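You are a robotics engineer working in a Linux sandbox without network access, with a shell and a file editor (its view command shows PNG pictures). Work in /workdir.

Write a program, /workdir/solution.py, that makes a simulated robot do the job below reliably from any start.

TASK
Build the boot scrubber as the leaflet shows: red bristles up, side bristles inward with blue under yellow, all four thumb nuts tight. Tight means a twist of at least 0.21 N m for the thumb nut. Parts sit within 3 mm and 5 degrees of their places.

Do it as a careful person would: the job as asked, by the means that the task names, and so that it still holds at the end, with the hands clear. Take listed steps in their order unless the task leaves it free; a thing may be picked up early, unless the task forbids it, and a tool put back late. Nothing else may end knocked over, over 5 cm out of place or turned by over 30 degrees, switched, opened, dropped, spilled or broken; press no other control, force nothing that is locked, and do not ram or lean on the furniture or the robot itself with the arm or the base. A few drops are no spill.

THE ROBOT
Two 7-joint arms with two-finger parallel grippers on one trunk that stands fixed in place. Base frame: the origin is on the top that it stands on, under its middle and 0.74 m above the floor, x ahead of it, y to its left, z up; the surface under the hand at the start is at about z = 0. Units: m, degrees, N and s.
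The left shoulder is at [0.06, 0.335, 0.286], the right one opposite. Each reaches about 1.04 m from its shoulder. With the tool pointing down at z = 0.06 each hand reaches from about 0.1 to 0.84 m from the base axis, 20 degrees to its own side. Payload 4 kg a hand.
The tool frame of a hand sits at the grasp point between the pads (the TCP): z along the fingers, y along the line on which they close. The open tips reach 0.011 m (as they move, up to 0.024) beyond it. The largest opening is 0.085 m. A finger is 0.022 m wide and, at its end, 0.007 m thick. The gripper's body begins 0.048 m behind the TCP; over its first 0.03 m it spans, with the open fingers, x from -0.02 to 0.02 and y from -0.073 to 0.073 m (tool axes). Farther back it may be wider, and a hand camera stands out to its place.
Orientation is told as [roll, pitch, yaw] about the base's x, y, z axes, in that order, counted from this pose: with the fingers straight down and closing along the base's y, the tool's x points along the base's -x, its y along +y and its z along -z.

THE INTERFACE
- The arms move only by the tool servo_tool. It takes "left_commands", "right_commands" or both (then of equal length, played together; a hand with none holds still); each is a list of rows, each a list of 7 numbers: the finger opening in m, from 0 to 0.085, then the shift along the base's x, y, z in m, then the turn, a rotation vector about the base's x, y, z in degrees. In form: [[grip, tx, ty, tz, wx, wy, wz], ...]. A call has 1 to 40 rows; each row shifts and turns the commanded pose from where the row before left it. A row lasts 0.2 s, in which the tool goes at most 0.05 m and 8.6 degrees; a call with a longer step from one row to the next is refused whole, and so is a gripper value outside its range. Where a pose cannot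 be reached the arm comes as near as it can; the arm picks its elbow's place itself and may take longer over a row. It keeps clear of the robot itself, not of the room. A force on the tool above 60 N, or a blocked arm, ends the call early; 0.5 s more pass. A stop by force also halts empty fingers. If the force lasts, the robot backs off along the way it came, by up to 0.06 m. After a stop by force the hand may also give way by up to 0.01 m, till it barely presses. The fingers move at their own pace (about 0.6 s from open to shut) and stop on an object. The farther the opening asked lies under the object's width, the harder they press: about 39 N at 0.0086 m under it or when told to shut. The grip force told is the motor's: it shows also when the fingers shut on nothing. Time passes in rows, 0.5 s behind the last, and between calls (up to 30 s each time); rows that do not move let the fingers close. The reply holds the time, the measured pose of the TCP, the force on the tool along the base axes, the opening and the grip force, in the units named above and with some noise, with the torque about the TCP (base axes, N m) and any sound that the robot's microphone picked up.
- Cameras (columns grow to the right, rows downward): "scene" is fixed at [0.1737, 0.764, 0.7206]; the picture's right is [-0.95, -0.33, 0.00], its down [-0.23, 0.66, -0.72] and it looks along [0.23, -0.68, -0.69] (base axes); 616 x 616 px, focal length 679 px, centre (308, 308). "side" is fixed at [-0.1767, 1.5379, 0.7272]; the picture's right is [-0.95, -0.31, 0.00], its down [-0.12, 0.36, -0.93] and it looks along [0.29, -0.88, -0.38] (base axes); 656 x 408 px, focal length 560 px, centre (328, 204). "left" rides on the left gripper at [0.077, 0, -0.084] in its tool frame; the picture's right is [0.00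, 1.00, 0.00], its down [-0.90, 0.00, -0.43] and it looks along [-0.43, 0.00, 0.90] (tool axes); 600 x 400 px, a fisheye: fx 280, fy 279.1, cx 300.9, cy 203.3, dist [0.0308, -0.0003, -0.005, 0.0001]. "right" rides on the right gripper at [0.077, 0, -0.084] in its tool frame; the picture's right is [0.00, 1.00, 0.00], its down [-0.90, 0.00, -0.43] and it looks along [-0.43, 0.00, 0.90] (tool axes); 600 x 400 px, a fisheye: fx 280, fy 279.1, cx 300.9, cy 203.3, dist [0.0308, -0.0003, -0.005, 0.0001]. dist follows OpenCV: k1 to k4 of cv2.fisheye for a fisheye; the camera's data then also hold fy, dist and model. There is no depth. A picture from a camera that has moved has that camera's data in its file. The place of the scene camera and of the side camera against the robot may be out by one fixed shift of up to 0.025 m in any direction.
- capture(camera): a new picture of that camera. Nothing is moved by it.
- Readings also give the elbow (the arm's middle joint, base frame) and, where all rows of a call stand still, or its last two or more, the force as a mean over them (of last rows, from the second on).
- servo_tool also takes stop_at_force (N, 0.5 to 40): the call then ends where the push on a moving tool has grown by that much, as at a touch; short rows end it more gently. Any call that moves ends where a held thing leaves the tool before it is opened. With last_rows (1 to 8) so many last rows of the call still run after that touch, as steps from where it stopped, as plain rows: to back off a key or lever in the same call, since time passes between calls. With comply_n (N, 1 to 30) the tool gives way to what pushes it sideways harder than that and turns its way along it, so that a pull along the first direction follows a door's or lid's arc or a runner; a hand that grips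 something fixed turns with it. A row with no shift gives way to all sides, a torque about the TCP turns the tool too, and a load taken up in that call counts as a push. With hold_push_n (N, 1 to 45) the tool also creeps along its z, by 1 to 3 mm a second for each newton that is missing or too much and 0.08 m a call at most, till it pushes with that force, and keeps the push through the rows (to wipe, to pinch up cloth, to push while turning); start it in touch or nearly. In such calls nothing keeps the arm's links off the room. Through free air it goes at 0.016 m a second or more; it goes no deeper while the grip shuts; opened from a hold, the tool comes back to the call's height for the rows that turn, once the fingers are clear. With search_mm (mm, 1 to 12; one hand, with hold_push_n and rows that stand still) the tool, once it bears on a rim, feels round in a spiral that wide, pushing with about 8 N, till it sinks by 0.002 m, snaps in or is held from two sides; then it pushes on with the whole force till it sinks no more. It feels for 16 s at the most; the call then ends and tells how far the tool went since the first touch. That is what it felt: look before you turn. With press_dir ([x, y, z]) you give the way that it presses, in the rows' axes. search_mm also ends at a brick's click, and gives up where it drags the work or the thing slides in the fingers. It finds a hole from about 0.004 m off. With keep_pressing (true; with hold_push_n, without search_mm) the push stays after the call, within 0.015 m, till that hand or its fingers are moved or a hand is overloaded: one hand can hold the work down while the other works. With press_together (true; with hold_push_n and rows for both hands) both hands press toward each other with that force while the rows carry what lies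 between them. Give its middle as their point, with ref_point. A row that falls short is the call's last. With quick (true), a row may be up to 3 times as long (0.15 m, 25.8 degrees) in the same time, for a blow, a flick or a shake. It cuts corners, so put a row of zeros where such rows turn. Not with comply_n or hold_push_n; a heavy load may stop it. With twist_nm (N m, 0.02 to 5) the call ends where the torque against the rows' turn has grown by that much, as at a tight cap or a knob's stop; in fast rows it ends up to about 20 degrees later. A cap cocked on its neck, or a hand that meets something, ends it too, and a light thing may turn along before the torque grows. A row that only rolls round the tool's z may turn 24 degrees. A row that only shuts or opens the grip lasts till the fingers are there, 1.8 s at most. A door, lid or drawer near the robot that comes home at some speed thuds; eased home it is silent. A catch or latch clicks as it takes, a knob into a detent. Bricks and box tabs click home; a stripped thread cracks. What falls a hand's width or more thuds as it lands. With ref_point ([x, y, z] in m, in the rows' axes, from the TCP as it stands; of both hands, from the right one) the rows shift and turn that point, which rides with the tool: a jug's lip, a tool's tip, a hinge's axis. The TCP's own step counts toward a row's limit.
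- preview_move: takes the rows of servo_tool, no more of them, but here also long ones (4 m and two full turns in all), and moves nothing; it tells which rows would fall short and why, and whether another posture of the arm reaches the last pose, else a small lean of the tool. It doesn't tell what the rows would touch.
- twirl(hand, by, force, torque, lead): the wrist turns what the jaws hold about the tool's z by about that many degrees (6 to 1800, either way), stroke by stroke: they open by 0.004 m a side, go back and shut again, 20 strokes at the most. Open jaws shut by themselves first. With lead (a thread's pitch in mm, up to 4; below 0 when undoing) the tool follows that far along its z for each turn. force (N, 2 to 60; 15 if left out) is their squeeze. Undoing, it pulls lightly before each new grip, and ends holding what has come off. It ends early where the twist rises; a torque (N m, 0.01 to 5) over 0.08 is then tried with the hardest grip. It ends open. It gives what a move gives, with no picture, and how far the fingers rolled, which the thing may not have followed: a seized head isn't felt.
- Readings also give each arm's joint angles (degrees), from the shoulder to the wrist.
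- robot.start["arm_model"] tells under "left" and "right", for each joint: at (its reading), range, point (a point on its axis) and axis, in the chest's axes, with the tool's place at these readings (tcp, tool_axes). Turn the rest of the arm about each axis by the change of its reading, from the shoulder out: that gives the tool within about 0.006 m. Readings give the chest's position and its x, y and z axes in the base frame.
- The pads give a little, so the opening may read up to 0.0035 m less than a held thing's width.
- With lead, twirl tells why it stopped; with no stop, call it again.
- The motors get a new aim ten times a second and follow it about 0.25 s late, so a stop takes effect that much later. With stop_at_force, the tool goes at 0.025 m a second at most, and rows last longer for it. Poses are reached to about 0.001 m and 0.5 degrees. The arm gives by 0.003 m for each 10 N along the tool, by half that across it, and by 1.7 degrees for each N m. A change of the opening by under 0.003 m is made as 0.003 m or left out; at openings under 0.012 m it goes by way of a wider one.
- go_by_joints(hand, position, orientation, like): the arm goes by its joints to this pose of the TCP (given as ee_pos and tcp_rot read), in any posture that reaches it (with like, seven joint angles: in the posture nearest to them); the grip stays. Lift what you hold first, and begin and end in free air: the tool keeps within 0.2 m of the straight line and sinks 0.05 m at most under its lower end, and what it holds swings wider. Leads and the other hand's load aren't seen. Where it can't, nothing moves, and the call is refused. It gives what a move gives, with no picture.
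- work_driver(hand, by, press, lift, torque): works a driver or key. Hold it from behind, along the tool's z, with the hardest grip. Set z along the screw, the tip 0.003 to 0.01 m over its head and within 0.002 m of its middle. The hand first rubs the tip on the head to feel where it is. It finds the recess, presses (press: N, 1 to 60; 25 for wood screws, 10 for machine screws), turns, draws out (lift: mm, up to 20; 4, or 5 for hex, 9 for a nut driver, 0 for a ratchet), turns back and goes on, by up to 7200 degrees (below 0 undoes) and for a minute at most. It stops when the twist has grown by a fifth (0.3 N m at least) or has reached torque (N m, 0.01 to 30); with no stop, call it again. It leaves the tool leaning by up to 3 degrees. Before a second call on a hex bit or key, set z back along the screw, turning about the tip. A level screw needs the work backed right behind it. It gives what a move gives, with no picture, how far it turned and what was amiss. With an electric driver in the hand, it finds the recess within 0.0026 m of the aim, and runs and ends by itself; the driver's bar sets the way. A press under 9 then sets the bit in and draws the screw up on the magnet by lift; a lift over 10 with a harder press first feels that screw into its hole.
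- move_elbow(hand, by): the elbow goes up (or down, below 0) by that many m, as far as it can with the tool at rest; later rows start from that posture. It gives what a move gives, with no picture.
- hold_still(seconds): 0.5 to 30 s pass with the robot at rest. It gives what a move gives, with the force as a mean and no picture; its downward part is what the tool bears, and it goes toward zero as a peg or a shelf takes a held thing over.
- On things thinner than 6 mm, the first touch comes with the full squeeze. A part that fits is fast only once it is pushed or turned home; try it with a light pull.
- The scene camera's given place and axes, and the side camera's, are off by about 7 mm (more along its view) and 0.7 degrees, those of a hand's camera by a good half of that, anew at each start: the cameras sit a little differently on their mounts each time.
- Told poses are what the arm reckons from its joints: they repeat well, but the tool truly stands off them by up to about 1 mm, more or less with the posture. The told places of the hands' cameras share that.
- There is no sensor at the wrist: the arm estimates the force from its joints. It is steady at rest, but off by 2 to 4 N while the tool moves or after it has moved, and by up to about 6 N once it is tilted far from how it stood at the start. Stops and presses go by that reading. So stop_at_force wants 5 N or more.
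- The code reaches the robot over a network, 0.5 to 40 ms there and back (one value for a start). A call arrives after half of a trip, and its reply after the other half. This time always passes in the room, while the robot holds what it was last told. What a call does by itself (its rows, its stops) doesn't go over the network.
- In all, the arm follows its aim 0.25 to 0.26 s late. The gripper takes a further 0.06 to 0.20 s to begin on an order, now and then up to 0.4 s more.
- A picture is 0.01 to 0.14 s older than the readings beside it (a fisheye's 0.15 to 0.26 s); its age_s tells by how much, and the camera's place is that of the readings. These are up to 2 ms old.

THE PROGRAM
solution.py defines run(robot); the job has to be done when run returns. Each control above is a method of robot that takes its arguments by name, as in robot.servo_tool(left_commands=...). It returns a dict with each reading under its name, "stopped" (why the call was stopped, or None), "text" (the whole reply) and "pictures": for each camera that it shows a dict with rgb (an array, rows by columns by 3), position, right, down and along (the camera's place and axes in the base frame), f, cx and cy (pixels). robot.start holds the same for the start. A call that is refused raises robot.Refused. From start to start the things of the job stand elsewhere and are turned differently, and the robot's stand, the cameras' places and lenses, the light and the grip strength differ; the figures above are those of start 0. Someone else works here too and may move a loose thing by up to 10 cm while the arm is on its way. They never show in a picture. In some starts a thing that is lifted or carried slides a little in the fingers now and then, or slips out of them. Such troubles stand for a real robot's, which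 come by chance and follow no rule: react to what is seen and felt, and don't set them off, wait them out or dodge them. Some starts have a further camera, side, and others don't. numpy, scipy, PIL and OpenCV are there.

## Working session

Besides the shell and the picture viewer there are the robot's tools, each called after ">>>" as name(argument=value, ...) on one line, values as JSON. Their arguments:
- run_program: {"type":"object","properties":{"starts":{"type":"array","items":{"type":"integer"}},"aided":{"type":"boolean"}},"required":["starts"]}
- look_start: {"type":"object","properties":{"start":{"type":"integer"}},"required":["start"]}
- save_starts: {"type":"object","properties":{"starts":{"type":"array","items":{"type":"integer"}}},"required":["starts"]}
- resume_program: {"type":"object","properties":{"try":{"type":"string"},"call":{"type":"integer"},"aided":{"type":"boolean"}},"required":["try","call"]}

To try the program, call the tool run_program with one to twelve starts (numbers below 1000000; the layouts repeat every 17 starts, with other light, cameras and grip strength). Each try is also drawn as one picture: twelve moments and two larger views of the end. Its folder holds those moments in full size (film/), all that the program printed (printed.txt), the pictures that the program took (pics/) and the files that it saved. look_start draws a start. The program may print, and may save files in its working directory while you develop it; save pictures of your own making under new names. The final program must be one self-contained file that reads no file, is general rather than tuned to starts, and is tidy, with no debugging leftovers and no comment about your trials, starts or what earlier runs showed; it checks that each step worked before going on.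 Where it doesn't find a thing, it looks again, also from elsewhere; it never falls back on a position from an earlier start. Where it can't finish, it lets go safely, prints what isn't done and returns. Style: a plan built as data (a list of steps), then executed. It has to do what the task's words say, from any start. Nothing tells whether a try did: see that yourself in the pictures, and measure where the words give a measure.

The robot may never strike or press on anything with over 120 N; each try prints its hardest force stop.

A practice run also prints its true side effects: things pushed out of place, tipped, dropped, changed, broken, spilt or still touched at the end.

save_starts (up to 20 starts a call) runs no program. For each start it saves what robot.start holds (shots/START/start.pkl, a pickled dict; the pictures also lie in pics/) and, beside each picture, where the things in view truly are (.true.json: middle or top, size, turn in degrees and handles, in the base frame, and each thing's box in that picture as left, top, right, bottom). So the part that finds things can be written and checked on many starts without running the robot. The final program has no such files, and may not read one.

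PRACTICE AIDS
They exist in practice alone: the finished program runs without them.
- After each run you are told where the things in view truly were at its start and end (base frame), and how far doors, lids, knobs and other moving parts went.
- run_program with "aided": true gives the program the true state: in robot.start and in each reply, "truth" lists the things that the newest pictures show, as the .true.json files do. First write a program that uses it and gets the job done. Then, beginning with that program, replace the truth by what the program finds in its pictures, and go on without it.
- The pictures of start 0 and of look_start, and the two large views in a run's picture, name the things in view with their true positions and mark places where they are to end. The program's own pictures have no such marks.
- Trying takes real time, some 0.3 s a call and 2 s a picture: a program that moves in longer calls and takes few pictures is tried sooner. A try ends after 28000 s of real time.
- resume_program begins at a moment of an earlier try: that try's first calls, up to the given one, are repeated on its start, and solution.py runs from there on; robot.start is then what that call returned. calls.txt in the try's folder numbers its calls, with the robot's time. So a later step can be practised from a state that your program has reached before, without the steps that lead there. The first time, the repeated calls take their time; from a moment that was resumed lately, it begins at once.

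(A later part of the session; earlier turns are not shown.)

```bash
cd /workdir; wc -l src/*; cat mk.sh; cat src/a_geometry.py src/b_shapes.py
```

```text
   84 src/a_geometry.py
  285 src/b_shapes.py
  328 src/c_vision.py
  172 src/d_arm.py
  242 src/e_scene.py
  394 src/f_job.py
  130 src/g_gather.py
   22 src/x_elbow.py
   35 src/y_drop.py
   10 src/y_offset.py
   86 src/z_dev.py
 1788 total
#!/bin/bash
cd /workdir/src; cat a_geometry.py b_shapes.py c_vision.py d_arm.py e_scene.py f_job.py "$@" > ../solution.py; cd ..; python3 -m py_compile solution.py && wc -l solution.py
"""Builds the boot scrubber in the order of its leaflet.

Every part is found with the hand cameras by fitting its outline to the pictures.  Lengths are
in millimetres and angles in degrees; a pose is a 4 x 4 matrix, in the robot's base frame unless
something else is said.
"""
import contextlib
import itertools
from dataclasses import dataclass, field, replace
from functools import cached_property, lru_cache

import cv2
import numpy as np
from scipy.spatial import cKDTree
from scipy.spatial.transform import Rotation


class Trouble(Exception):
    """An attempt has failed; the step can be tried again."""


class Impasse(Exception):
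    """The job can't be carried on."""


# ---------------------------------------------------------------------------------------- poses

UP = np.array([0.0, 0.0, 1.0])
DOWN = np.diag([-1.0, 1.0, -1.0, 1.0])  # the tool with its fingers straight down, at yaw 0


def shift(x=0.0, y=0.0, z=0.0):
    pose = np.eye(4)
    pose[:3, 3] = x, y, z
    return pose


def spin(x=0.0, y=0.0, z=0.0):
    """The turn by a rotation vector."""
    pose = np.eye(4)
    pose[:3, :3] = Rotation.from_rotvec([x, y, z], degrees=True).as_matrix()
    return pose


def rotation_vector(pose):
    return Rotation.from_matrix(pose[:3, :3]).as_rotvec(degrees=True)


def inverse(pose):
    return np.linalg.inv(pose)


def transform(pose, points):
    return points @ pose[:3, :3].T + pose[:3, 3]


def unit(vectors):
    return vectors / (np.linalg.norm(vectors, axis=-1, keepdims=True) + 1e-9)


def wrap(angle):
    return (angle + 180) % 360 - 180


def yaw_of(pose):
    return np.degrees(np.arctan2(-pose[0, 1], pose[1, 1]))


def lean_of(pose):
    return np.degrees(np.arccos(min(1.0, abs(pose[2, 2]))))


def distance(a, b):
    return np.linalg.norm(a[:3, 3] - b[:3, 3])


def angle(a, b):
    return np.linalg.norm(rotation_vector(inverse(a) @ b))


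def at_height(pose, z):
    return shift(z=z - pose[2, 3]) @ pose


# --------------------------------------------------------------------------------------- shapes

class Solid:
    """An upright prism over a rectangle with round corners; its rims are rounded by `bevel`."""

    def __init__(self, x, y, z, corner=0.0, bevel=0.0, sharp=True, gloss=0.15):
        self.low, self.high = np.sort(np.array([x, y, z], float), axis=1).T
        self.middle, self.half = (self.low + self.high) / 2, (self.high - self.low) / 2
        self.corner, self.bevel = corner, bevel
        self.sharp = sharp  # False where the edges are of no use for measuring, as of bristles
        self.gloss = gloss  # a side seen more flatly than this (a sine) only mirrors what it stands on

    def gap(self, points):
        """The distance of each point from the solid, below zero inside it."""
        over = np.abs(points - self.middle) - self.half
        side = over[:, :2] + self.corner
        side = np.hypot(*np.maximum(side, 0).T) + np.minimum(side.max(1), 0) - self.corner
        return (np.hypot(np.maximum(side, 0), np.maximum(over[:, 2], 0))
                + np.minimum(np.maximum(side, over[:, 2]), 0))

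    def hides(self, eye, points, margin):
        """Which of the points lie behind the solid's box, grown by the margin."""
        sight = eye - points + 1e-9
        a, b = (self.low - margin - points) / sight, (self.high + margin - points) / sight
        enter, leave = np.minimum(a, b).max(1), np.maximum(a, b).min(1)
        return (enter < leave) & (leave > 0) & (enter < 1)

    @cached_property
    def surface(self):
        """Points all over the solid, at most 5 mm apart."""
        axes = [np.linspace(-h, h, int(np.ceil(h / 2.5)) + 1) for h in self.half]
        grid = np.stack(np.meshgrid(*axes), -1).reshape(-1, 3)
        grid = grid[(np.abs(grid) > self.half - 1e-6).any(1)]
        core = np.clip(grid[:, :2], self.corner - self.half[:2], self.half[:2] - self.corner)
        out = grid[:, :2] - core
        grid[:, :2] = core + unit(out) * np.minimum(np.hypot(*out.T), self.corner)[:, None]
        return grid + self.middle

    @cached_property
    def rim(self):
        """Points round the solid's outline in plan, and the outward direction at each."""
        core, places, outs = self.half[:2] - self.corner, [], []
        for quarter, signs in enumerate([(1, 1), (-1, 1), (-1, -1), (1, -1)]):
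            count = int(np.ceil(np.sqrt(1.8 * self.corner)))
            turns = np.pi / 2 * (quarter + (np.arange(count) + 0.5) / max(count, 1))
            along = 1 - quarter % 2
            count = int(2.1 * np.sqrt(abs(core[along])))
            edge = np.tile(core * signs, (count, 1))
            edge[:, along] *= (2 * np.arange(count) + 1) / max(count, 1) - 1
            turns = np.r_[np.full(count, np.pi / 2 * quarter), turns]
            places.append(np.vstack([edge, np.tile(core * signs, (len(turns) - count, 1))]))
            outs.append(np.c_[np.cos(turns), np.sin(turns)])
        outs = np.pad(np.vstack(outs), ((0, 0), (0, 1)))
        return np.pad(np.vstack(places) + self.middle[:2], ((0, 0), (0, 1))) + self.corner * outs, outs

    def edges(self, eye):
        """Rows of (point, tangent, outward direction, 1 on the outline or 0 on a crease)."""
        rows = []
        places, outs = self.rim
        tangents = np.cross(UP, outs)
        for z, cap in ((self.high[2], UP), (self.low[2], -UP)):
            core = places + z * UP - self.bevel * (outs + cap)
            sight = eye - core
            side, face = (unit(sight) * outs).sum(1) > self.gloss, sight @ cap > 0
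            across = unit(np.cross(tangents, sight))
            across *= np.sign((across * (outs + cap)).sum(1))[:, None]
            points = core + self.bevel * np.where((side != face)[:, None], across, unit(outs + cap))
            rows.append(np.c_[points, tangents, across, side != face][side | face])
        heights = np.arange(self.low[2] + self.bevel + 1.5, self.high[2] - self.bevel - 1,
                            np.sqrt(self.half[2]))
        for signs, hand in itertools.product(itertools.product((-1, 1), repeat=2), (-1, 1)):
            core = self.middle[:2] + (self.half[:2] - self.corner) * signs
            x, y = eye[:2] - core
            turn = np.arctan2(y, x) + hand * np.arccos(min(1.0, self.corner / np.hypot(x, y)))
            out = np.array([np.cos(turn), np.sin(turn)])
            if (out * signs > 0).all():
                rows += [[[*(core + self.corner * out), z, *UP, *out, 0, 1]] for z in heights]
        return np.vstack(rows)

    def mouth(self, eye):
        """The same for a hollow of this shape: its rim on the side that faces the eye."""
        places, outs = self.rim
        points = places + (self.high if eye[2] > self.middle[2] else self.low)[2] * UP
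        tangents = np.cross(UP, outs)
        return np.c_[points, tangents, unit(np.cross(tangents, eye - points)), np.zeros(len(points))]


def post(x, y, radius, z, bevel=0.0):
    return Solid((x - radius, x + radius), (y - radius, y + radius), z, radius, bevel)


@dataclass(eq=False)
class Rest:
    """A way that a thing can lie, and how it is taken from there, the fingers closing along y."""
    width: float = 0.0       # between the fingers
    tip_z: tuple = ()        # how low the finger tips go, by preference
    turn: tuple = (0, 0, 0)  # from the right way up
    righting: tuple = ()     # turns after any of which it falls nearer to the right way up
    pitches: tuple = (0, -8, 8, -15, 15, -22, 22)  # of the tool, about y

    @property
    def square(self):
        """Its turn once the pads lie flat on its faces."""
        return spin(90 * round(self.turn[0] / 90), self.turn[1])


@dataclass(eq=False)
class Kind:
    """A kind of thing, in its own frame: x along it, z up from the face that it stands on."""
    name: str
    colour: str
    solids: list
    hollows: list = field(default_factory=list)  # holes and pockets
    rests: tuple = (Rest(),)                     # the first is the right way up
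    coloured: int = 2                            # how many of the solids have its colour
    twins: tuple = (0, 180)                      # turns about z that leave it the same
    grip_x: tuple = (0,)                         # where along it the fingers may close

    @cached_property
    def surface(self):
        points = np.vstack([solid.surface for solid in self.solids])
        for hollow in self.hollows:
            points = points[hollow.gap(points) > 1e-6]
        return points

    @cached_property
    def core(self):
        """Some points within its coloured solids."""
        points = np.vstack([s.middle + 0.8 * (s.surface - s.middle) for s in self.solids[:self.coloured]])
        return points[::1 + len(points) // 300]

    def lying(self, turn):
        """Its pose when it is turned so and put down on the origin."""
        x = transform(turn, self.solids[0].middle)[0]
        _, y, z = transform(turn, self.surface).T
        return shift(-x, -(y.min() + y.max()) / 2, -z.min()) @ turn

    def carrying(self, part, pose):
        """This kind with a part on it, at a pose that is square with its own frame."""
        added = [Solid(*transform(pose, np.array([s.low, s.high])).T, s.corner, sharp=False)
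                 for s in part.solids]
        hollows = [h for h in self.hollows if added[0].gap(h.middle[None])[0] > 0]
        return replace(self, solids=self.solids + added, hollows=hollows)


@dataclass(eq=False)
class Thing:
    kind: Kind
    pose: np.ndarray
    match: float = 1.0  # the part of its edges that lay where its pose puts them
    shown: int = 0      # how many views should show it
    support: int = 0    # how many of those agree with its pose

    @property
    def surface(self):
        return transform(self.pose, self.kind.surface)

    def gap(self, points):
        local = transform(inverse(self.pose), points)
        solid = np.min([solid.gap(local) for solid in self.kind.solids], axis=0)
        return np.max([solid] + [-hollow.gap(local) for hollow in self.kind.hollows], axis=0)

    def rest(self):
        """The rest that is nearest to how it lies, and the turns about its z that bring it there."""
        rests, twins = self.kind.rests, [spin(z=turn) for turn in self.kind.twins]
        level = np.array([[(self.pose @ twin)[2, :3] @ spin(*rest.turn)[2, :3] for twin in twins] for rest in rests])
        best = level.max(1).argmax()
        return rests[best], [twin for twin, up in zip(twins, level[best]) if up > level.max() - 0.01]

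    @property
    def upright(self):
        return self.rest()[0] is self.kind.rests[0]

    def sunk(self, others):
        """The share of it that lies within other things."""
        core = transform(self.pose, self.kind.core)
        return sum(np.mean(other.gap(core) < 0) for other in others)

    def headroom(self, others):
        """How far it is from what could bear it; below zero if it has sunk into that."""
        points = self.surface
        return min([points[:, 2].min()] + [other.gap(points).min() for other in others if other.kind is not LEAFLET])

    def misfit(self, pose):
        """By how many mm and degrees it is off this pose, whichever way round it may go."""
        return distance(self.pose, pose), min(angle(self.pose @ spin(z=t), pose) for t in self.kind.twins)


STUD_X, STUD_Y, STUD_TOP = 72.0, 93.0, 141.4
STUDS = [(x, y) for y in (-STUD_Y, STUD_Y) for x in (-STUD_X, STUD_X)]
POCKET_FLOOR, TRAY_TOP, COLLAR_TOP = 11.0, 19.8, 48.0
BRUSH_POCKETS, BAR_POCKET = (93.0, 23.0, -47.0), -108.0
THREAD_START, THREAD_PITCH, NUT_SEAT = 131.6, 1.25, 124.0

BASE = Kind(
    "base", "green",
    [Solid((-135, 135), (-120, 120), (0, 8.2), 16, 1.5),
     Solid((-129.3, 129.3), (-63.8, 63.8), (8.2, TRAY_TOP), 1)]
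    + [post(x, y, 10.8, (8.2, COLLAR_TOP)) for x, y in STUDS]
    + [post(x, y, 3.8, (COLLAR_TOP, STUD_TOP), 0.9) for x, y in STUDS],
    [Solid((x - 20.9, x + 20.9), (-50.9, 50.9), (POCKET_FLOOR, TRAY_TOP)) for x in BRUSH_POCKETS]
    + [Solid((BAR_POCKET - 12.9, BAR_POCKET + 12.9), (-55.9, 55.9), (POCKET_FLOOR, TRAY_TOP))],
    coloured=1, twins=(0,))
ROLL_BACK, ROLL_OVER = [(-50, 0, 0)], [(-50, 0, 0), (50, 0, 0)]
RED = Kind(
    "red brush", "red",
    [Solid((-50, 50), (-20, 20), (0, 18), 4, 0.6), Solid((-46, 46), (-17, 17), (18, 39), sharp=False)],
    rests=(Rest(40, (11.5,)), Rest(39, (21,), (90, 0, 0), ROLL_BACK), Rest(40, (22,), (180, 0, 0), ROLL_OVER),
           Rest(40, (70,), (0, 90, 0), [(0, -60, 0)], (15, 30, 45))),
    grip_x=(0, -10, 10, -20, 20))
BAR = Kind(
    "mud bar", "steel",
    [Solid((-54.4, 54.4), (-12, 12), (0, 6), 1, 0.5, gloss=1),
     Solid((-54.4, 54.4), (-3, 3), (6, 44), 1, 1, gloss=1)],
    rests=(Rest(6, (15, 26)), Rest(6, (16.5,), (102, 0, 0), [(-62, 0, 0)])),
    grip_x=(0, -12, 12, -24, 24))
BLUE, YELLOW = (Kind(
    colour + " brush", colour,
    [Solid((-90, 90), (-15, 15), (0, 32), 4.5, 0.9), Solid((-55, 55), (15, 37), (4, 28), sharp=False)],
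    [post(x, 0, 5, (0, 32)) for x in (-STUD_X, STUD_X)],
    (Rest(52, (8, 17)), Rest(32, (17,), (90, 0, 0), [(-56, 0, 0)]), Rest(32, (26,), (-90, 0, 0), [(50, 0, 0)])),
    twins=(0,), grip_x=(0, -12, 12, -24, 24, -36, 36))
    for colour in ("blue", "yellow"))
RAIL = Kind(
    "rail", "green",
    [Solid((-90, 90), (-14, 14), (0, 12), 4.4, 1)],
    [post(x, 0, 5, (0, 12)) for x in (-STUD_X, STUD_X)],
    (Rest(28, (2.2, 5)), Rest(12, (16,), (90, 0, 0), ROLL_BACK)),
    grip_x=(0, -12, 12, -24, 24, -36, 36))
NUT_WIDTH = 30.4
NUT = Kind(
    "thumb nut", "dark",
    [post(0, 0, 14.9, (6.2, 15.6), 0.3), post(0, 0, 8.8, (0, 6.2))],
    [post(0, 0, 4, (0, 15.6))],
    (Rest(NUT_WIDTH, (2.5, 6)),
     Rest(NUT_WIDTH, (5,), (0, 45, 0), [(0, -45, 0)], (15, 22, 30)),
     Rest(NUT_WIDTH, (6,), (0, 90, 0), [(0, -70, 0)], (22, 35, 50)),
     Rest(NUT_WIDTH, (2,), (0, 180, 0), [(0, -90, 0)], (40, 45, 50))),
    twins=tuple(range(0, 360, 20)))
LEAFLET = Kind(
    "leaflet", "white",
    [Solid((0, 322), (-210, 210), (-2, 0)), Solid((5, 280), (-205, 205), (-60, -5), sharp=False)],
    coloured=1, twins=(0,))
LEAFLET_SLOPE = spin(y=-60)
WALL = Kind("wall", "white", [Solid((0, 0.1), (-600, 600), (0, 360))])
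COLUMNS = Thing(Kind("arm columns", "white", [post(60, y, 50, (0, 330)) for y in (-335, 335)]), shift())
PARTS = {RED: 3, BAR: 1, BLUE: 2, YELLOW: 2, RAIL: 2, NUT: 4}


def tip_reach(opening):
    """How far the finger tips reach beyond the tool's point."""
    return np.interp(opening, [0, 15, 28, 40, 60, 85], [24.4, 24.5, 23.9, 22.8, 19.0, 11.0])


@lru_cache(maxsize=256)
def finger_solids(opening):
    """The two fingers and their links in the tool's frame, each drawn out backward."""
    tip, inner = tip_reach(opening), opening / 2
    sections = [(11, 7, 0), (11, 14, 6), (20, min(36, 77 - inner), 40), (20, min(50, 77 - inner), 65)]
    return [Solid((-half, half), (side * inner, side * (inner + thick)), (-300, tip - behind))
            for side in (-1, 1) for half, thick, behind in sections]


HAND_BODY = [
    Solid((-20, 20), (-40, 40), (-300, -50)), post(0, 0, 42, (-300, -98)),
    Solid((38, 100), (-14, 14), (-300, -82)), Solid((-55, -30), (-20, 20), (-300, -82)),
    Solid((0, 78), (-46, 46), (-300, -145))]


def hand_clearance(tool, opening, points, enough):
    """The least distance between the hand at this pose and the points, up to what is enough."""
    local, least = transform(inverse(tool), points), enough
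    local = local[(np.abs(local[:, :2] - (22, 0)) < 78 + enough).all(1) & (local[:, 2] < 25 + enough)]
    for solid in finger_solids(opening) + HAND_BODY:
        near = local[(np.abs(local - solid.middle) < solid.half + least).all(1)]
        least = solid.gap(near).min(initial=least)
    return least


def lowest(tool, opening):
    """The height of the hand's lowest point."""
    up = tool[2, :3]
    return tool[2, 3] + min(up @ s.middle - np.abs(up) @ s.half for s in finger_solids(opening) + HAND_BODY)
```

```bash
cd /workdir; cat src/d_arm.py src/z_dev.py src/y_drop.py
```

```text
# ----------------------------------------------------------------------------------------- arms

WRIST_BEHIND_TOOL = 309.5
LEAST_SPAN = 290.0  # from the shoulder to the wrist
ROWS_PER_CALL = 40
USUAL_POSTURE = [-19, 10, 0, 105, 0, 65, 19]


class Arm:
    """One arm, with its gripper and its camera."""

    def __init__(self, robot, name):
        self.robot, self.name = robot, name
        self.side = 1 if name == "left" else -1
        self.shoulder = np.array([60.0, 335.0 * self.side, 286.0])
        self.reading = robot.start
        self.grip = min(85.0, self.width)  # the opening that is asked for
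        self.mount = np.eye(4)             # how the camera truly sits, against what is told
        self.load = None                   # the thing that it holds, in the tool's frame
        self.load_width = 0.0
        self.barred = []                   # poses that it couldn't reach

    def read(self, key):
        return np.array(self.reading[f"{self.name}_{key}"], float)

    @property
    def pose(self):
        turned = np.eye(4)
        turned[:3, :3] = Rotation.from_euler("xyz", self.read("tcp_rot"), degrees=True).as_matrix()
        return shift(*1000 * self.read("ee_pos")) @ turned @ DOWN

    @property
    def width(self):
        return 1000 * float(self.read("grip_width"))

    def wrist(self, tool):
        """From the shoulder to the wrist."""
        return tool[:3, 3] - WRIST_BEHIND_TOOL * tool[:3, 2] - self.shoulder

    def azimuth(self, tool):
        x, y, _ = self.wrist(tool)
        return np.degrees(np.arctan2(y, x))

    def swing(self, tool):
        """The tool's yaw against the arm's plane; the last joint has its stop at 0 and 360."""
        return (yaw_of(tool) - self.azimuth(tool)) % 360

    def effort(self, tool):
        """Next to nothing where the arm takes this pose with ease, ten where it hardly can."""
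        span, swing = np.linalg.norm(self.wrist(tool)), abs(self.swing(tool) - 180)
        x, y, _ = self.wrist(tool) + self.shoulder
        trunk, other_arm = np.hypot(max(x, 0), y), np.hypot(max(x - 60, 0), max(335 + self.side * y, 0))
        strain = max(0, (LEAST_SPAN - span) / 25, (span - 660) / 50, (swing - 125) / 30,
                     (125 - trunk) / 35, (180 - other_arm) / 35)
        barred = sum(np.hypot(*(tool - pose)[:2, 3]) < 40 and angle(tool, pose) < 10 for pose in self.barred)
        return (10 * strain + 300 * max(0, strain - 0.8) + 15 * barred
                + max(0, span - 500) / 40 + max(0, -self.side * tool[1, 3] - 200) / 15
                + swing / 100 + lean_of(tool) / 10)

    def least_height(self, tool):
        """How low the tool can go at this place before the wrist gets too near to the shoulder."""
        x, y, z = self.wrist(tool)
        squared = LEAST_SPAN ** 2 - x * x - y * y
        return tool[2, 3] - z + np.sqrt(squared) if squared > 0 else 0.0

    def sweep(self, start, end):
        """Poses on a straight line, the tool turning the way round that the last joint allows."""
        joint = 180 - self.side * self.read("joint angles")[6]
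        expected = self.swing(end) - joint + wrap(self.azimuth(end) - self.azimuth(start))
        turn = expected + wrap(yaw_of(end) - yaw_of(start) - expected)
        lean = rotation_vector(inverse(start) @ spin(z=-turn) @ end)
        count = int(max(distance(start, end) / 32, (abs(turn) + np.linalg.norm(lean)) / 8)) + 1
        poses = []
        for part in np.arange(1, count + 1) / count:
            pose = spin(z=part * turn) @ start @ spin(*part * lean)
            pose[:3, 3] = (1 - part) * start[:3, 3] + part * end[:3, 3]
            poses.append(pose)
        return poses

    def rows(self, poses, step=45.0, turn=8.2):
        rows = []
        for a, b in zip([self.pose] + poses, poses):
            move, roll = b[:3, 3] - a[:3, 3], rotation_vector(b @ inverse(a))
            count = int(max(np.linalg.norm(move) / step, np.linalg.norm(roll) / turn)) + 1
            rows += [[self.grip / 1000, *(move / count / 1000).tolist(), *(roll / count).tolist()]] * count
        return rows

    def still(self, count):
        return [[self.grip / 1000] + [0.0] * 6] * count

    def play(self, rows, **options):
        """Runs the rows; returns why they were stopped, or None."""
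        for first in range(0, len(rows), ROWS_PER_CALL):
            batch = {f"{self.name}_commands": rows[first:first + ROWS_PER_CALL]}
            self.reading = self.robot.servo_tool(**batch, **options)
            if self.reading["stopped"]:
                return self.reading["stopped"]
        return None

    def reaches(self, poses):
        rows = self.rows(poses, step=400, turn=90)
        rows = rows if len(rows) <= ROWS_PER_CALL else self.rows(poses[::-3][::-1], step=400, turn=90)
        reply = self.robot.preview_move(**{f"{self.name}_commands": rows})
        return not any("fall short" in key for key in reply)

    def move(self, poses, step=45.0, rest=0):
        """Goes through the poses in free air."""
        for _ in range(2):
            stopped = self.play(self.rows(poses, step) + self.still(rest))
            if not stopped and distance(self.pose, poses[-1]) < 6 and angle(self.pose, poses[-1]) < 4:
                return
            if stopped or distance(self.pose, poses[-1]) > 30:
                break
            self.raise_elbow()
            poses = poses[-1:]
        raise Trouble(f"the {self.name} arm didn't get to its goal ({stopped or 'fell short'})")

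    def feel(self, goal, force=10.0, **options):
        """Goes slowly to the goal; returns whether it met something on the way."""
        return bool(self.play(self.rows([goal], step=4.5), stop_at_force=force, **options))

    def search(self):
        """Feels round for the way in, where the load has caught on a rim."""
        self.play(self.still(2), hold_push_n=10, search_mm=3, press_dir=[0, 0, -1])

    def settle(self, goal):
        """Takes out what is left between the tool and a goal close by."""
        for _ in range(3):
            if distance(self.pose, goal) < 0.3 and angle(self.pose, goal) < 0.2:
                return
            self.move([goal], step=10, rest=1)

    def roll(self, turn, **options):
        """Turns the tool about the vertical; returns why it was stopped, or None."""
        count = int(abs(turn) / 23.5) + 1
        return self.play([[self.grip / 1000, 0.0, 0.0, 0.0, 0.0, 0.0, float(turn) / count]] * count, **options)

    def raise_elbow(self):
        """Brings the elbow back up where it has drifted to one side."""
        for _ in range(2):
            axis, elbow = unit(self.wrist(self.pose)), 1000 * self.read("elbow") - self.shoulder
            out = elbow - axis * (elbow @ axis)
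            if np.linalg.norm(out) * np.hypot(*axis[:2]) - out[2] > 8:
                with contextlib.suppress(self.robot.Refused):
                    self.reading = self.robot.move_elbow(hand=self.name, by=0.3)

    def untwist(self):
        """Goes back to the usual posture if the upper arm has got turned round; it needs free air."""
        if abs(self.read("joint angles")[2]) > 60:
            with contextlib.suppress(self.robot.Refused):
                self.reading = self.robot.go_by_joints(
                    hand=self.name, position=self.read("ee_pos").tolist(),
                    orientation=self.read("tcp_rot").tolist(), like=USUAL_POSTURE)

    def holds(self):
        return -4 < self.width - self.load_width < 3

    def take(self, width):
        """Shuts the fingers; returns whether they have found something of this width."""
        self.load_width = width
        self.set_grip(0)
        return self.holds()

        self.grip = float(np.clip(opening, 0, 85))
        self.play(self.still(2))

    def look(self):
        self.play(self.still(1))
        return View(self.robot.capture(camera=self.name)["pictures"][self.name], self)




# ---- development logging
import sys, time, pickle
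_T0 = time.time(); _S = {'n': 0, 'truth': [], 'job': None, 'joined': []}
np.set_printoptions(precision=1, suppress=True, linewidth=200)
_KINDS = {'red bottom brush': RED, 'mud bar': BAR, 'blue side brush': BLUE, 'yellow side brush': YELLOW, 'clamp rail': RAIL, 'thumb nut': NUT}
def _log(*a):
    j = _S['job']; print(f"[{int(time.time()-_T0)} {int(time.process_time())} t{j.active.reading['t'] if j else 0}]", *a)
def _centre(kind, pose): return transform(pose, (kind.surface.min(0) + kind.surface.max(0)) / 2)
def _true(kind, pose):
    T = [t for t in _S['truth'] if _KINDS.get(t['name']) is kind]
    if not T: return ''
    c = _centre(kind, pose)
    t = min(T, key=lambda t: np.linalg.norm(np.array(t['centre'])*1000 - c))
    return f"err {c - np.array(t['centre'])*1000} tilt {np.degrees(np.arccos(np.clip(pose[2,2],-1,1))):.0f}/{t['tilt']}"
def _unknown(kind):
    sc = _S['job'].scene; known = [_centre(kind, t.pose) for t in sc.parts(kind)] + [_centre(kind, sc.base.pose @ s) for n, s in _S['joined'] if n == kind.name]
    return [(t['centre'], t['yaw'], t['tilt']) for t in _S['truth'] if _KINDS.get(t['name']) is kind and all(np.linalg.norm(np.array(t['centre'])*1000 - c) > 14 for c in known)]
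def _wrap(cls, name, after=None, before=None):
    old = getattr(cls, name) if cls else globals()[name]
    def new(*a, **k):
        if before: before(*a, **k)
        r = old(*a, **k)
        if after: after(r, *a, **k)
        return r
    setattr(cls, name, new) if cls else globals().__setitem__(name, new)
    return new
def _look(self):
    self.play(self.still(1)); o = self.robot.capture(camera=self.name); _S['truth'] = o.get('truth', []); p = o['pictures'][self.name]; v = View(p, self); v.n = _S['n']
    sc = _S['job'].scene; pk = lambda t: None if t is None else (t.kind.name, t.pose)
    pickle.dump(dict(picture={k: x for k, x in p.items() if k != 'rgb'}, png=cv2.imencode('.png', p['rgb'])[1], truth=_S['truth'], reading={k: x for k, x in self.reading.items() if k not in ('pictures', 'truth', 'text')}, hand=self.name, mount=self.mount, base=pk(sc.base), leaflet=pk(sc.leaflet), loose=[pk(t) for t in sc.loose], load=pk(self.load), joined=_S['joined'][:], table=np.packbits(sc.table)), open(f"v{_S['n']:03d}.pkl", 'wb')); _S['n'] += 1
    return v
Arm.look = _look
_wrap(Scene, 'join', before=lambda s, part, slot: (_S['joined'].append((part.kind.name, slot)), _log('  joined', part.kind.name, np.array(part.misfit(s.base.pose @ slot)), _true(part.kind, s.base.pose @ slot))))
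_wrap(Job, 'carry_out', before=lambda s, step: _log('STEP', step.text))
_wrap(None, 'calibrate', after=lambda r, arm, b, v: _log('  calib', arm.name, as_vector(arm.mount), 'base', r.pose[:3, 3], f'{yaw_of(r.pose):.1f} m {r.match:.2f}'))
_wrap(None, 'find_leaflet', after=lambda r, *a: _log('  leaflet', r.pose[:2, 3], f'm {r.match:.2f}'))
_wrap(None, 'recognise', after=lambda r, kind, views, others, tumbled=False, wanted=1: _log('  recognise', kind.name, 'T' if tumbled else '', f'v{views[0].n}-{views[-1].n}', [f"{t.pose[:3,3].round()} m{t.match:.2f}" + (' ' + _true(kind, t.pose) if tumbled else '') for t in r], *(['TRUE', _unknown(kind)] if tumbled and kind in PARTS else [])))
_wrap(Job, 'choose', after=lambda m, s, kind, slot: _log('  move', m.arm.name, m.part.pose[:3, 3].round(), f'yaw {yaw_of(m.part.pose):.0f} rest', m.part.rest()[0].turn, 'grasp', m.grasp.held[:3, 3].round(), f'lean {lean_of(m.part.pose @ m.closing):.0f}/{lean_of(m.goal @ m.grasp.held):.0f} op {m.opening:.0f} goal', m.goal[:3, 3].round(), 'eff %.1f %.1f' % (m.arm.effort(m.part.pose @ m.closing), m.arm.effort(m.goal @ m.grasp.held)), 'room %.1f %.1f' % (hand_clearance(m.part.pose @ m.closing, m.opening, s.scene.obstacles(m.part), 20), hand_clearance(m.goal @ m.grasp.held, m.grasp.width + 10, s.scene.obstacles(m.part), 20))))
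_wrap(None, 'best_pull', after=lambda q, sc, part, *a: _log('  pull', part.kind.name, part.pose[:3, 3].round(), q and (q.arm.name, q.way[:2, 3].round(), f'lean {lean_of(q.tool):.0f}')))
_wrap(Arm, 'untwist', before=lambda s: _S.__setitem__('j', s.read('joint angles')), after=lambda r, s: abs(_S['j'][2]) > 60 and _log('    untwist', s.name, _S['j'], s.read('joint angles'), s.pose[:3, 3]))
_refit = refit
def refit(thing, views, spread, others=()):
    r = _refit(thing, views, spread, others)
    if len(views) == 1 or (r.match < 0.7 and sys._getframe(1).f_code.co_name in ('update', 'follow_base')): _log('    refit', thing.kind.name, f'v{views[-1].n} m {r.match:.2f} sup {r.support}/{r.shown} d {distance(r.pose, thing.pose):.1f}', _true(r.kind, r.pose))
    return r
_wrap(None, 'fit_in_fingers', after=lambda r, t, v, o: _log('    inhand', f'v{v.n} m {r.match:.2f}', as_vector(inverse(v.tool) @ r.pose @ inverse(t.pose) @ v.tool @ spin())[3:], transform(inverse(v.tool), r.pose[:3, 3]) - transform(inverse(v.tool), t.pose[:3, 3]), _true(r.kind, r.pose)))
def _felt(r, s, goal, force=10.0, **o):
    if r or o: _log('    feel', 'hit' if r else 'free', (s.pose - goal)[:3, 3], 'F', s.read('ft_force'), f'w {s.width:.1f}', o or '', (s.reading['stopped'] or '')[:70] if 'changed by' not in (s.reading['stopped'] or '') else '')
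_wrap(Arm, 'feel', after=_felt)
_wrap(Arm, 'take', after=lambda r, s, w: r or _log(f'    take {w} got {s.width:.1f}'))
_wrap(Arm, 'roll', after=lambda r, s, turn, **o: r and _log('    roll', f'z {s.pose[2,3]:.1f} sw {s.swing(s.pose):.0f} T', s.reading[s.name + '_wrist_torque'], s.read('ft_force'), r[:80]))
_wrap(Arm, 'search', before=lambda s: _S.__setitem__('p', s.pose), after=lambda r, s: _log('    search', (s.pose - _S['p'])[:3, 3], 'F', s.read('ft_force'), (s.reading['stopped'] or '')[30:80]))
_wrap(Job, 'press_on', after=lambda r, *a: _log(f'    press {r:.1f}'))
_wrap(Arm, 'reaches', after=lambda r, s, P: r or _log('    UNREACHABLE', s.name, 'from', s.pose[:3, 3], s.read('joint angles'), 'to', P[-1][:3, 3], f'y{yaw_of(P[-1]):.0f} l{lean_of(P[-1]):.0f} axis', P[-1][:3, 2] * 10, f'sw {s.swing(P[-1]):.0f} span {np.linalg.norm(s.wrist(P[-1])):.0f}', _S.get('preview')))
_move = Arm.move
def _newmove(s, poses, step=45.0, rest=0):
    p0, j0 = s.pose, s.read('joint angles')
    try: return _move(s, poses, step, rest)
    except Trouble:
        _log('    MOVE from', p0[:3, 3], f'y{yaw_of(p0):.0f}', j0, 'to', poses[-1][:3, 3], f'y{yaw_of(poses[-1]):.0f} l{lean_of(poses[-1]):.0f}', 'got', s.pose[:3, 3], f'y{yaw_of(s.pose):.0f}', s.read('joint angles'), s.read('elbow') * 1000, s.read('ft_force')); raise
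Arm.move = _newmove
_run = run
def run(robot):
    sys.stdout = open('log.txt', 'w', buffering=1)
    init = Job.__init__
    def new(s, robot): init(s, robot); _S['job'] = s
    Job.__init__ = new
    class Proxy:
        def __getattr__(s, k):
            f = getattr(robot, k)
            if k not in ('twirl', 'move_elbow', 'servo_tool', 'preview_move'): return f
            def g(**a):
                o = f(**a)
                if k == 'twirl': _log('    twirl', o.get('fingers rolled'), o.get('strokes'), o['stopped'], [(t['centre'], t['yaw']) for t in o.get('truth', []) if 'nut' in t['name'] and np.linalg.norm(np.array(t['centre']) - o[a['hand'] + '_ee_pos']) < .05])
                if 'hold_push_n' in a and 'search_mm' not in a: _log('    drag', o['stopped'], [(np.array(o[h + '_ee_pos']) * 1000, o[h + '_ft_force']) for h in ('left', 'right') if h + '_commands' in a])
                if k == 'preview_move': _S['preview'] = o['text'][:260].replace('\n', ' | ')
                for key in o:
                    if 'sound' in key or 'heard' in key: _log('    SOUND', key, o[key])
                return o
            return g
    try: _run(Proxy())
    except Exception:
        import traceback; traceback.print_exc(file=sys.stdout)
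    _log('END')

_rng = np.random.default_rng()
_D = {'due': False}
_P = {RED: .5, BAR: .7, BLUE: .4, YELLOW: .4, RAIL: .4, NUT: .5}
_carry_out = Job.carry_out
def _new_carry_out(s, step):
    if step.action is Job.retighten: return
    _D['due'] = step.kind in _P and _rng.random() < _P[step.kind]
    try: return _carry_out(s, step)
    except Impasse as e:
        if step.kind not in (RED, BAR, NUT, RAIL) : raise
        _D['due'] = False
        print('GAVE UP', step.text, e)
        with contextlib.suppress(Trouble, s.robot.Refused): s.let_go()
        if s.scene.missing(step.kind): s.scene.unfitted[step.kind] -= 1
        if step.kind is RAIL: raise
Job.carry_out = _new_carry_out
_move2 = Arm.move
def _dropping(s, poses, step=45.0, rest=0):
    if _D['due'] and s.load and len(poses) > 3:
        _D['due'] = False
        rows = s.rows(poses, step); k = int(_rng.integers(0, len(rows) - 1)); s.grip = s.width + 12
        s.play(rows[:k] + [[s.grip / 1000] + r[1:] for r in rows[k:k + 3]] + s.still(2))
        _log('    DROP', s.load.kind.name, f'row {k}/{len(rows)}', s.pose[:3, 3])
        raise Trouble('dropped on purpose')
    return _move2(s, poses, step, rest)
Arm.move = _dropping
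def _no_screw(s, step):
    scene, start = s.scene, at_height(step.slot, THREAD_START)
    s.search(NUT, start)
    nut = scene.part_in(NUT, at_height(step.slot, (THREAD_START + NUT_SEAT) / 2), slack=6)
    if not nut:
        s.bring(s.choose(NUT, start), start, step.entry); nut = scene.loose[-1]
    s.active.look(); scene.join(nut, start)
Job.screw_on = _no_screw
```

```bash
cd /workdir; cat src/e_scene.py
```

```text
# ---------------------------------------------------------------------------------------- scene

def cells(points):
    """Where the points fall in a map of the table."""
    index = np.round((points[:, :2] - TABLE[0, 0, :2]) / GRID_STEP).astype(np.int32)
    return tuple(np.clip(index, 0, np.array(TABLE.shape[:2], np.int32) - 1).T)


class Scene:
    """What is known of the things on the table."""

    def __init__(self):
        self.base = None     # with the parts that are on it
        self.leaflet = None
        self.loose = []
        self.unfitted = dict(PARTS)
        self.table = np.zeros(TABLE.shape[:2], np.uint8)  # 1 where there is sure to be table

    def things(self, but=None):
        return [thing for thing in (self.base, self.leaflet, *self.loose) if thing not in (None, but)]

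    def parts(self, kind):
        return [part for part in self.loose if part.kind is kind]

    def missing(self, kind):
        return self.unfitted[kind] - len(self.parts(kind))

    def part_in(self, kind, slot, slack=2.5):
        """The loose part that sits in this place of the base, if there is one."""
        for part in self.parts(kind):
            off, turned = part.misfit(self.base.pose @ slot)
            if off < slack and turned < (12 if kind is NUT else 3):
                return part
        return None

    def join(self, part, slot):
        """From now on the part counts as a piece of the base."""
        self.loose.remove(part)
        self.unfitted[part.kind] -= 1
        self.base.kind = self.base.kind.carrying(part.kind, slot)

    def follow_base(self, views):
        """Takes up a small shift of the base; returns False if it isn't where it should be."""
        found = refit(self.base, views, IN_PLACE, self.things(but=self.base))
        if found.match > 0.5:
            self.base.pose = found.pose
        return found.match > 0.5

    def update(self, views, place):
        """Checks the things near this place against the views, and adds those that were missing."""
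        if distance(self.base.pose, place) < 200 and not self.follow_base(views):
            for found in recognise(self.base.kind, views, [self.leaflet]):
                self.base.pose = found.pose
        for part in [part for part in self.loose if np.hypot(*(part.pose - place)[:2, 3]) < 150]:
            others = self.things(but=part)
            found = refit(part, views, ON_TABLE, others)
            if found.match > 0.65 and credit(found, views, others):
                part.pose = found.pose
            elif found.shown >= 2:
                self.loose.remove(part)
        self.add_missing(views, tumbled=True)

    def add_missing(self, views, tumbled):
        for kind in PARTS:
            if self.missing(kind):
                self.loose += recognise(kind, views, self.things(), tumbled, self.missing(kind))

    def note_table(self):
        """Between things that stand on the table there is table; the strip by the trunk is of no use."""
        points = np.vstack([thing.surface for thing in self.things() + [COLUMNS]])
        rows, columns = cells(points[points[:, 2] < 5])
        cv2.fillConvexPoly(self.table, cv2.convexHull(np.c_[columns, rows]), 1)
        self.table[TABLE[..., 0] < 100] = 0

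    def obstacles(self, but=None):
        """Points all over what a hand has to keep off: the things, the wall and the arms' columns."""
        wall = Thing(WALL, shift(self.leaflet.surface[:, 0].max() + 10))
        return np.vstack([thing.surface for thing in self.things(but) + [COLUMNS, wall]])

    def room(self, but):
        """A map of how far each place is from all things but one; 0 where there may be no table."""
        free = np.ones_like(self.table)
        free[cells(self.obstacles(but))] = 0
        return self.table * np.minimum(50, GRID_STEP * cv2.distanceTransform(free, cv2.DIST_L2, 3))

    def ceiling(self):
        """A map of how high a point has to be to pass over all things near it."""
        heights = np.full(TABLE.shape[:2], 35, np.float32)
        for thing in self.things():
            np.maximum.at(heights, cells(thing.surface), thing.surface[:, 2])
        return cv2.dilate(heights, cv2.getStructuringElement(cv2.MORPH_ELLIPSE, (13, 13))) + 20


# --------------------------------------------------------------------------------------- grasps

AMPLE_ROOM = 9.0
APPROACH = 50.0      # the last bit of the way to a part goes along the fingers
LAY_ASIDE = 70.0     # the cost of laying a part down on the way, to take it anew
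OUT_OF_QUESTION = 150.0


@dataclass
class Grasp:
    """A way to hold a part; the tool's poses are in the part's frame."""
    cost: float
    width: float
    held: np.ndarray     # the tool once the part is held
    closing: np.ndarray  # the tool as the fingers close
    endings: list        # how the part may be let go, in the frame of the place that it goes to


@dataclass
class Move:
    """A way to take a part and to bring it somewhere."""
    arm: Arm
    part: Thing
    grasp: Grasp
    closing: np.ndarray  # the tool as the fingers close, in the part's frame
    opening: float
    goal: np.ndarray     # the part as it is let go


@dataclass
class Pull:
    """A way to drag a part into the open with the tips of the shut fingers."""
    arm: Arm
    part: Thing
    tool: np.ndarray  # as it touches the part
    way: np.ndarray   # the shift


def first(row):
    return row[0]


@lru_cache(maxsize=None)
def grasps(kind, rest):
    """The ways to take a part that lies so, the cheapest first."""
    found, lying = [], kind.lying(rest.square)
    righted = [kind.lying(spin(*turn) @ rest.square) for turn in rest.righting]
    _, across, heights = transform(lying, kind.surface).T
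    across = across[heights > rest.tip_z[0]]
    y = (across.min() + across.max()) / 2
    for x, flip, pitch, (rank, z) in itertools.product(
            kind.grip_x, (0, 180) if len(kind.twins) == 1 or righted else (0,), rest.pitches, enumerate(rest.tip_z)):
        corner = 11 * np.clip(pitch / 45, -1, 1)  # the more it is pitched, the nearer to the tips' low corner
        tips = inverse(lying) @ shift(x, y, z + abs((11 - abs(corner)) * np.sin(np.radians(pitch))))
        tool = spin(y=pitch) @ shift(x=-corner) @ spin(z=flip) @ DOWN @ shift(z=-tip_reach(rest.width))
        endings = [shift(z=max(0, 2 - lowest(pose @ tips @ tool, rest.width + 10))) @ pose for pose in righted]
        for roll in (0, -12, 12, -22, 22):
            cost = abs(x) / 10 + abs(pitch) / 10 + 15 * rank + 1.5 * abs(roll) * (1 + rank) + sum(
                (raised - pose)[2, 3] for raised, pose in zip(endings[:1], righted))
            found.append(Grasp(cost, rest.width, tips @ tool, tips @ spin(x=roll) @ tool,
                               endings or [spin(z=turn) for turn in kind.twins]))
    return sorted(found, key=lambda grasp: grasp.cost)


def crowding(tool, opening, width, obstacles, back=0.0):
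    """The cost of coming down to this pose among the obstacles; the last bit may be along the fingers."""
    if min(lowest(tool, opening), lowest(tool, width)) < 1:
        return np.inf
    near = obstacles.data[obstacles.query_ball_point(tool[:3, 3] - 80 * tool[:3, 2], 210)]
    poses = [tool] + [shift(z=rise) @ tool @ shift(z=-back) for rise in (25, 50, 80) if lean_of(tool) > 3]
    room = min(hand_clearance(pose, opening, near, AMPLE_ROOM) for pose in poses)
    return (AMPLE_ROOM - room) ** 2 / 5 + 60 * max(0, 1.2 - room)


def cheapest(arm, options, width, obstacles, limit):
    """The best of the options (cost, tool, opening, what goes with it), if it is under the limit."""
    best = None
    for cost, tool, opening, rest in sorted(((o[0] + arm.effort(o[1]), *o[1:]) for o in options), key=first):
        if cost >= limit:
            break
        cost += crowding(tool, opening, width, obstacles)
        if cost < limit:
            limit, best = cost, (cost, opening, rest)
    return best


def free_places(scene, part, arms):
    """Rows of (cost, pose) for laying the part down where it has room and is easy to take."""
    kind, rest = part.kind, part.rest()[0]
    room, obstacles = scene.room(but=part), cKDTree(scene.obstacles(but=part))
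    held, rows = kind.lying(rest.square) @ grasps(kind, rest)[0].held, []
    for spot, yaw in itertools.product(TABLE[::9, ::9][room[::9, ::9] > 25], range(0, 360, 45)):
        pose = shift(*spot) @ spin(z=yaw)
        margin = room[cells(transform(pose, kind.core))].min()
        if margin > 14:
            effort, tool = min(((arm.effort(tool), tool) for tool in (pose @ held, pose @ held @ spin(z=180))
                                for arm in arms), key=first)
            cost = (50 - margin) / 3 + max(0, 220 - spot[0]) / 8 + distance(pose, part.pose) / 50
            rows.append((LAY_ASIDE + cost + effort, pose, tool))
    rows = [(cost + crowding(tool, rest.width + 16, rest.width, obstacles), pose)
            for cost, pose, tool in sorted(rows, key=first)[:40 if part.upright else 250]]
    return sorted(rows, key=first)[:24 if part.upright else 120]


def best_move(scene, goals, arms, failed, limit):
    """The cheapest move under the limit, or None.  For each part there are goals (cost, pose),
    each arm comes with a cost, and moves like those that have failed cost more."""
    best = None
    for part, places in goals.items():
        (rest, twins), obstacles = part.rest(), cKDTree(scene.obstacles(but=part))
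        least = min((cost for cost, _ in places), default=np.inf)
        for grasp, arm in itertools.product(grasps(part.kind, rest), arms):
            cost = grasp.cost + arms[arm] + 6 * sum(
                move.arm is arm and np.allclose(move.grasp.held, grasp.held, atol=0.1) for move in failed)
            take = cost + least < limit and cheapest(
                arm, [((24 - more) / 6, part.pose @ twin @ grasp.closing, rest.width + more, twin @ grasp.closing)
                      for twin in twins for more in (24, 16, 10)], rest.width, obstacles, limit - cost - least)
            put = take and cheapest(
                arm, [(price, goal @ ending @ grasp.held, rest.width + 10, goal @ ending) for ending in grasp.endings
                      for price, goal in places], rest.width, obstacles, limit - cost - take[0])
            if put:
                limit, best = cost + take[0] + put[0], Move(arm, part, grasp, take[2], take[1], put[2])
    return best


def best_pull(scene, part, arms, failed):
    """The pull that gives the part most room and sweeps nothing else along, or None."""
    room, others, points = scene.room(but=part), scene.things(but=part), part.surface
    obstacles, options = cKDTree(scene.obstacles(but=part)), [(OUT_OF_QUESTION, None)]
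    middle = shift(*transform(part.pose, part.kind.solids[0].middle)[:2])
    for heading in (spin(z=turn) for turn in range(0, 360, 20)):
        ways = [heading @ shift(length) @ heading.T for length in range(0, 111, 10)]
        moved = [transform(way, points) for way in ways]
        clash = np.array([sum(np.sum(other.gap(at) < -1) for other in others) for at in moved])
        gains = np.array([room[cells(at)].mean() + min(25, room[cells(at)].min()) for at in moved])
        gains = np.where(np.maximum.accumulate(clash) > clash[0] + 3, -np.inf, gains - np.arange(len(ways)))
        way = ways[2 + gains[2:].argmax()]
        cost = 60 - gains[2:].max() + 15 * sum(unit(pull.way[:3, 3]) @ heading[:3, 0] > 0.9 for pull in failed)
        for lean, yaw in itertools.product((0, 20, 38, 56) if cost < np.inf else (), (0, 90, 180, 270)):
            touch = middle @ heading @ shift(lean / 8)
            top = points[np.hypot(*(points - touch[:3, 3])[:, :2].T) < 10, 2].max()
            tool = touch @ spin(y=lean) @ spin(z=yaw) @ DOWN @ shift(z=-tip_reach(0))
            tool = shift(z=top - lowest(tool, 0)) @ tool
            total = cost + crowding(tool, 0, 0, obstacles, APPROACH) + crowding(way @ tool, 0, 0, obstacles)
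            options += [(total + arms[arm] + arm.effort(tool) + arm.effort(way @ tool), Pull(arm, part, tool, way))
                        for arm in arms]
    return min(options, key=first)[1]
```

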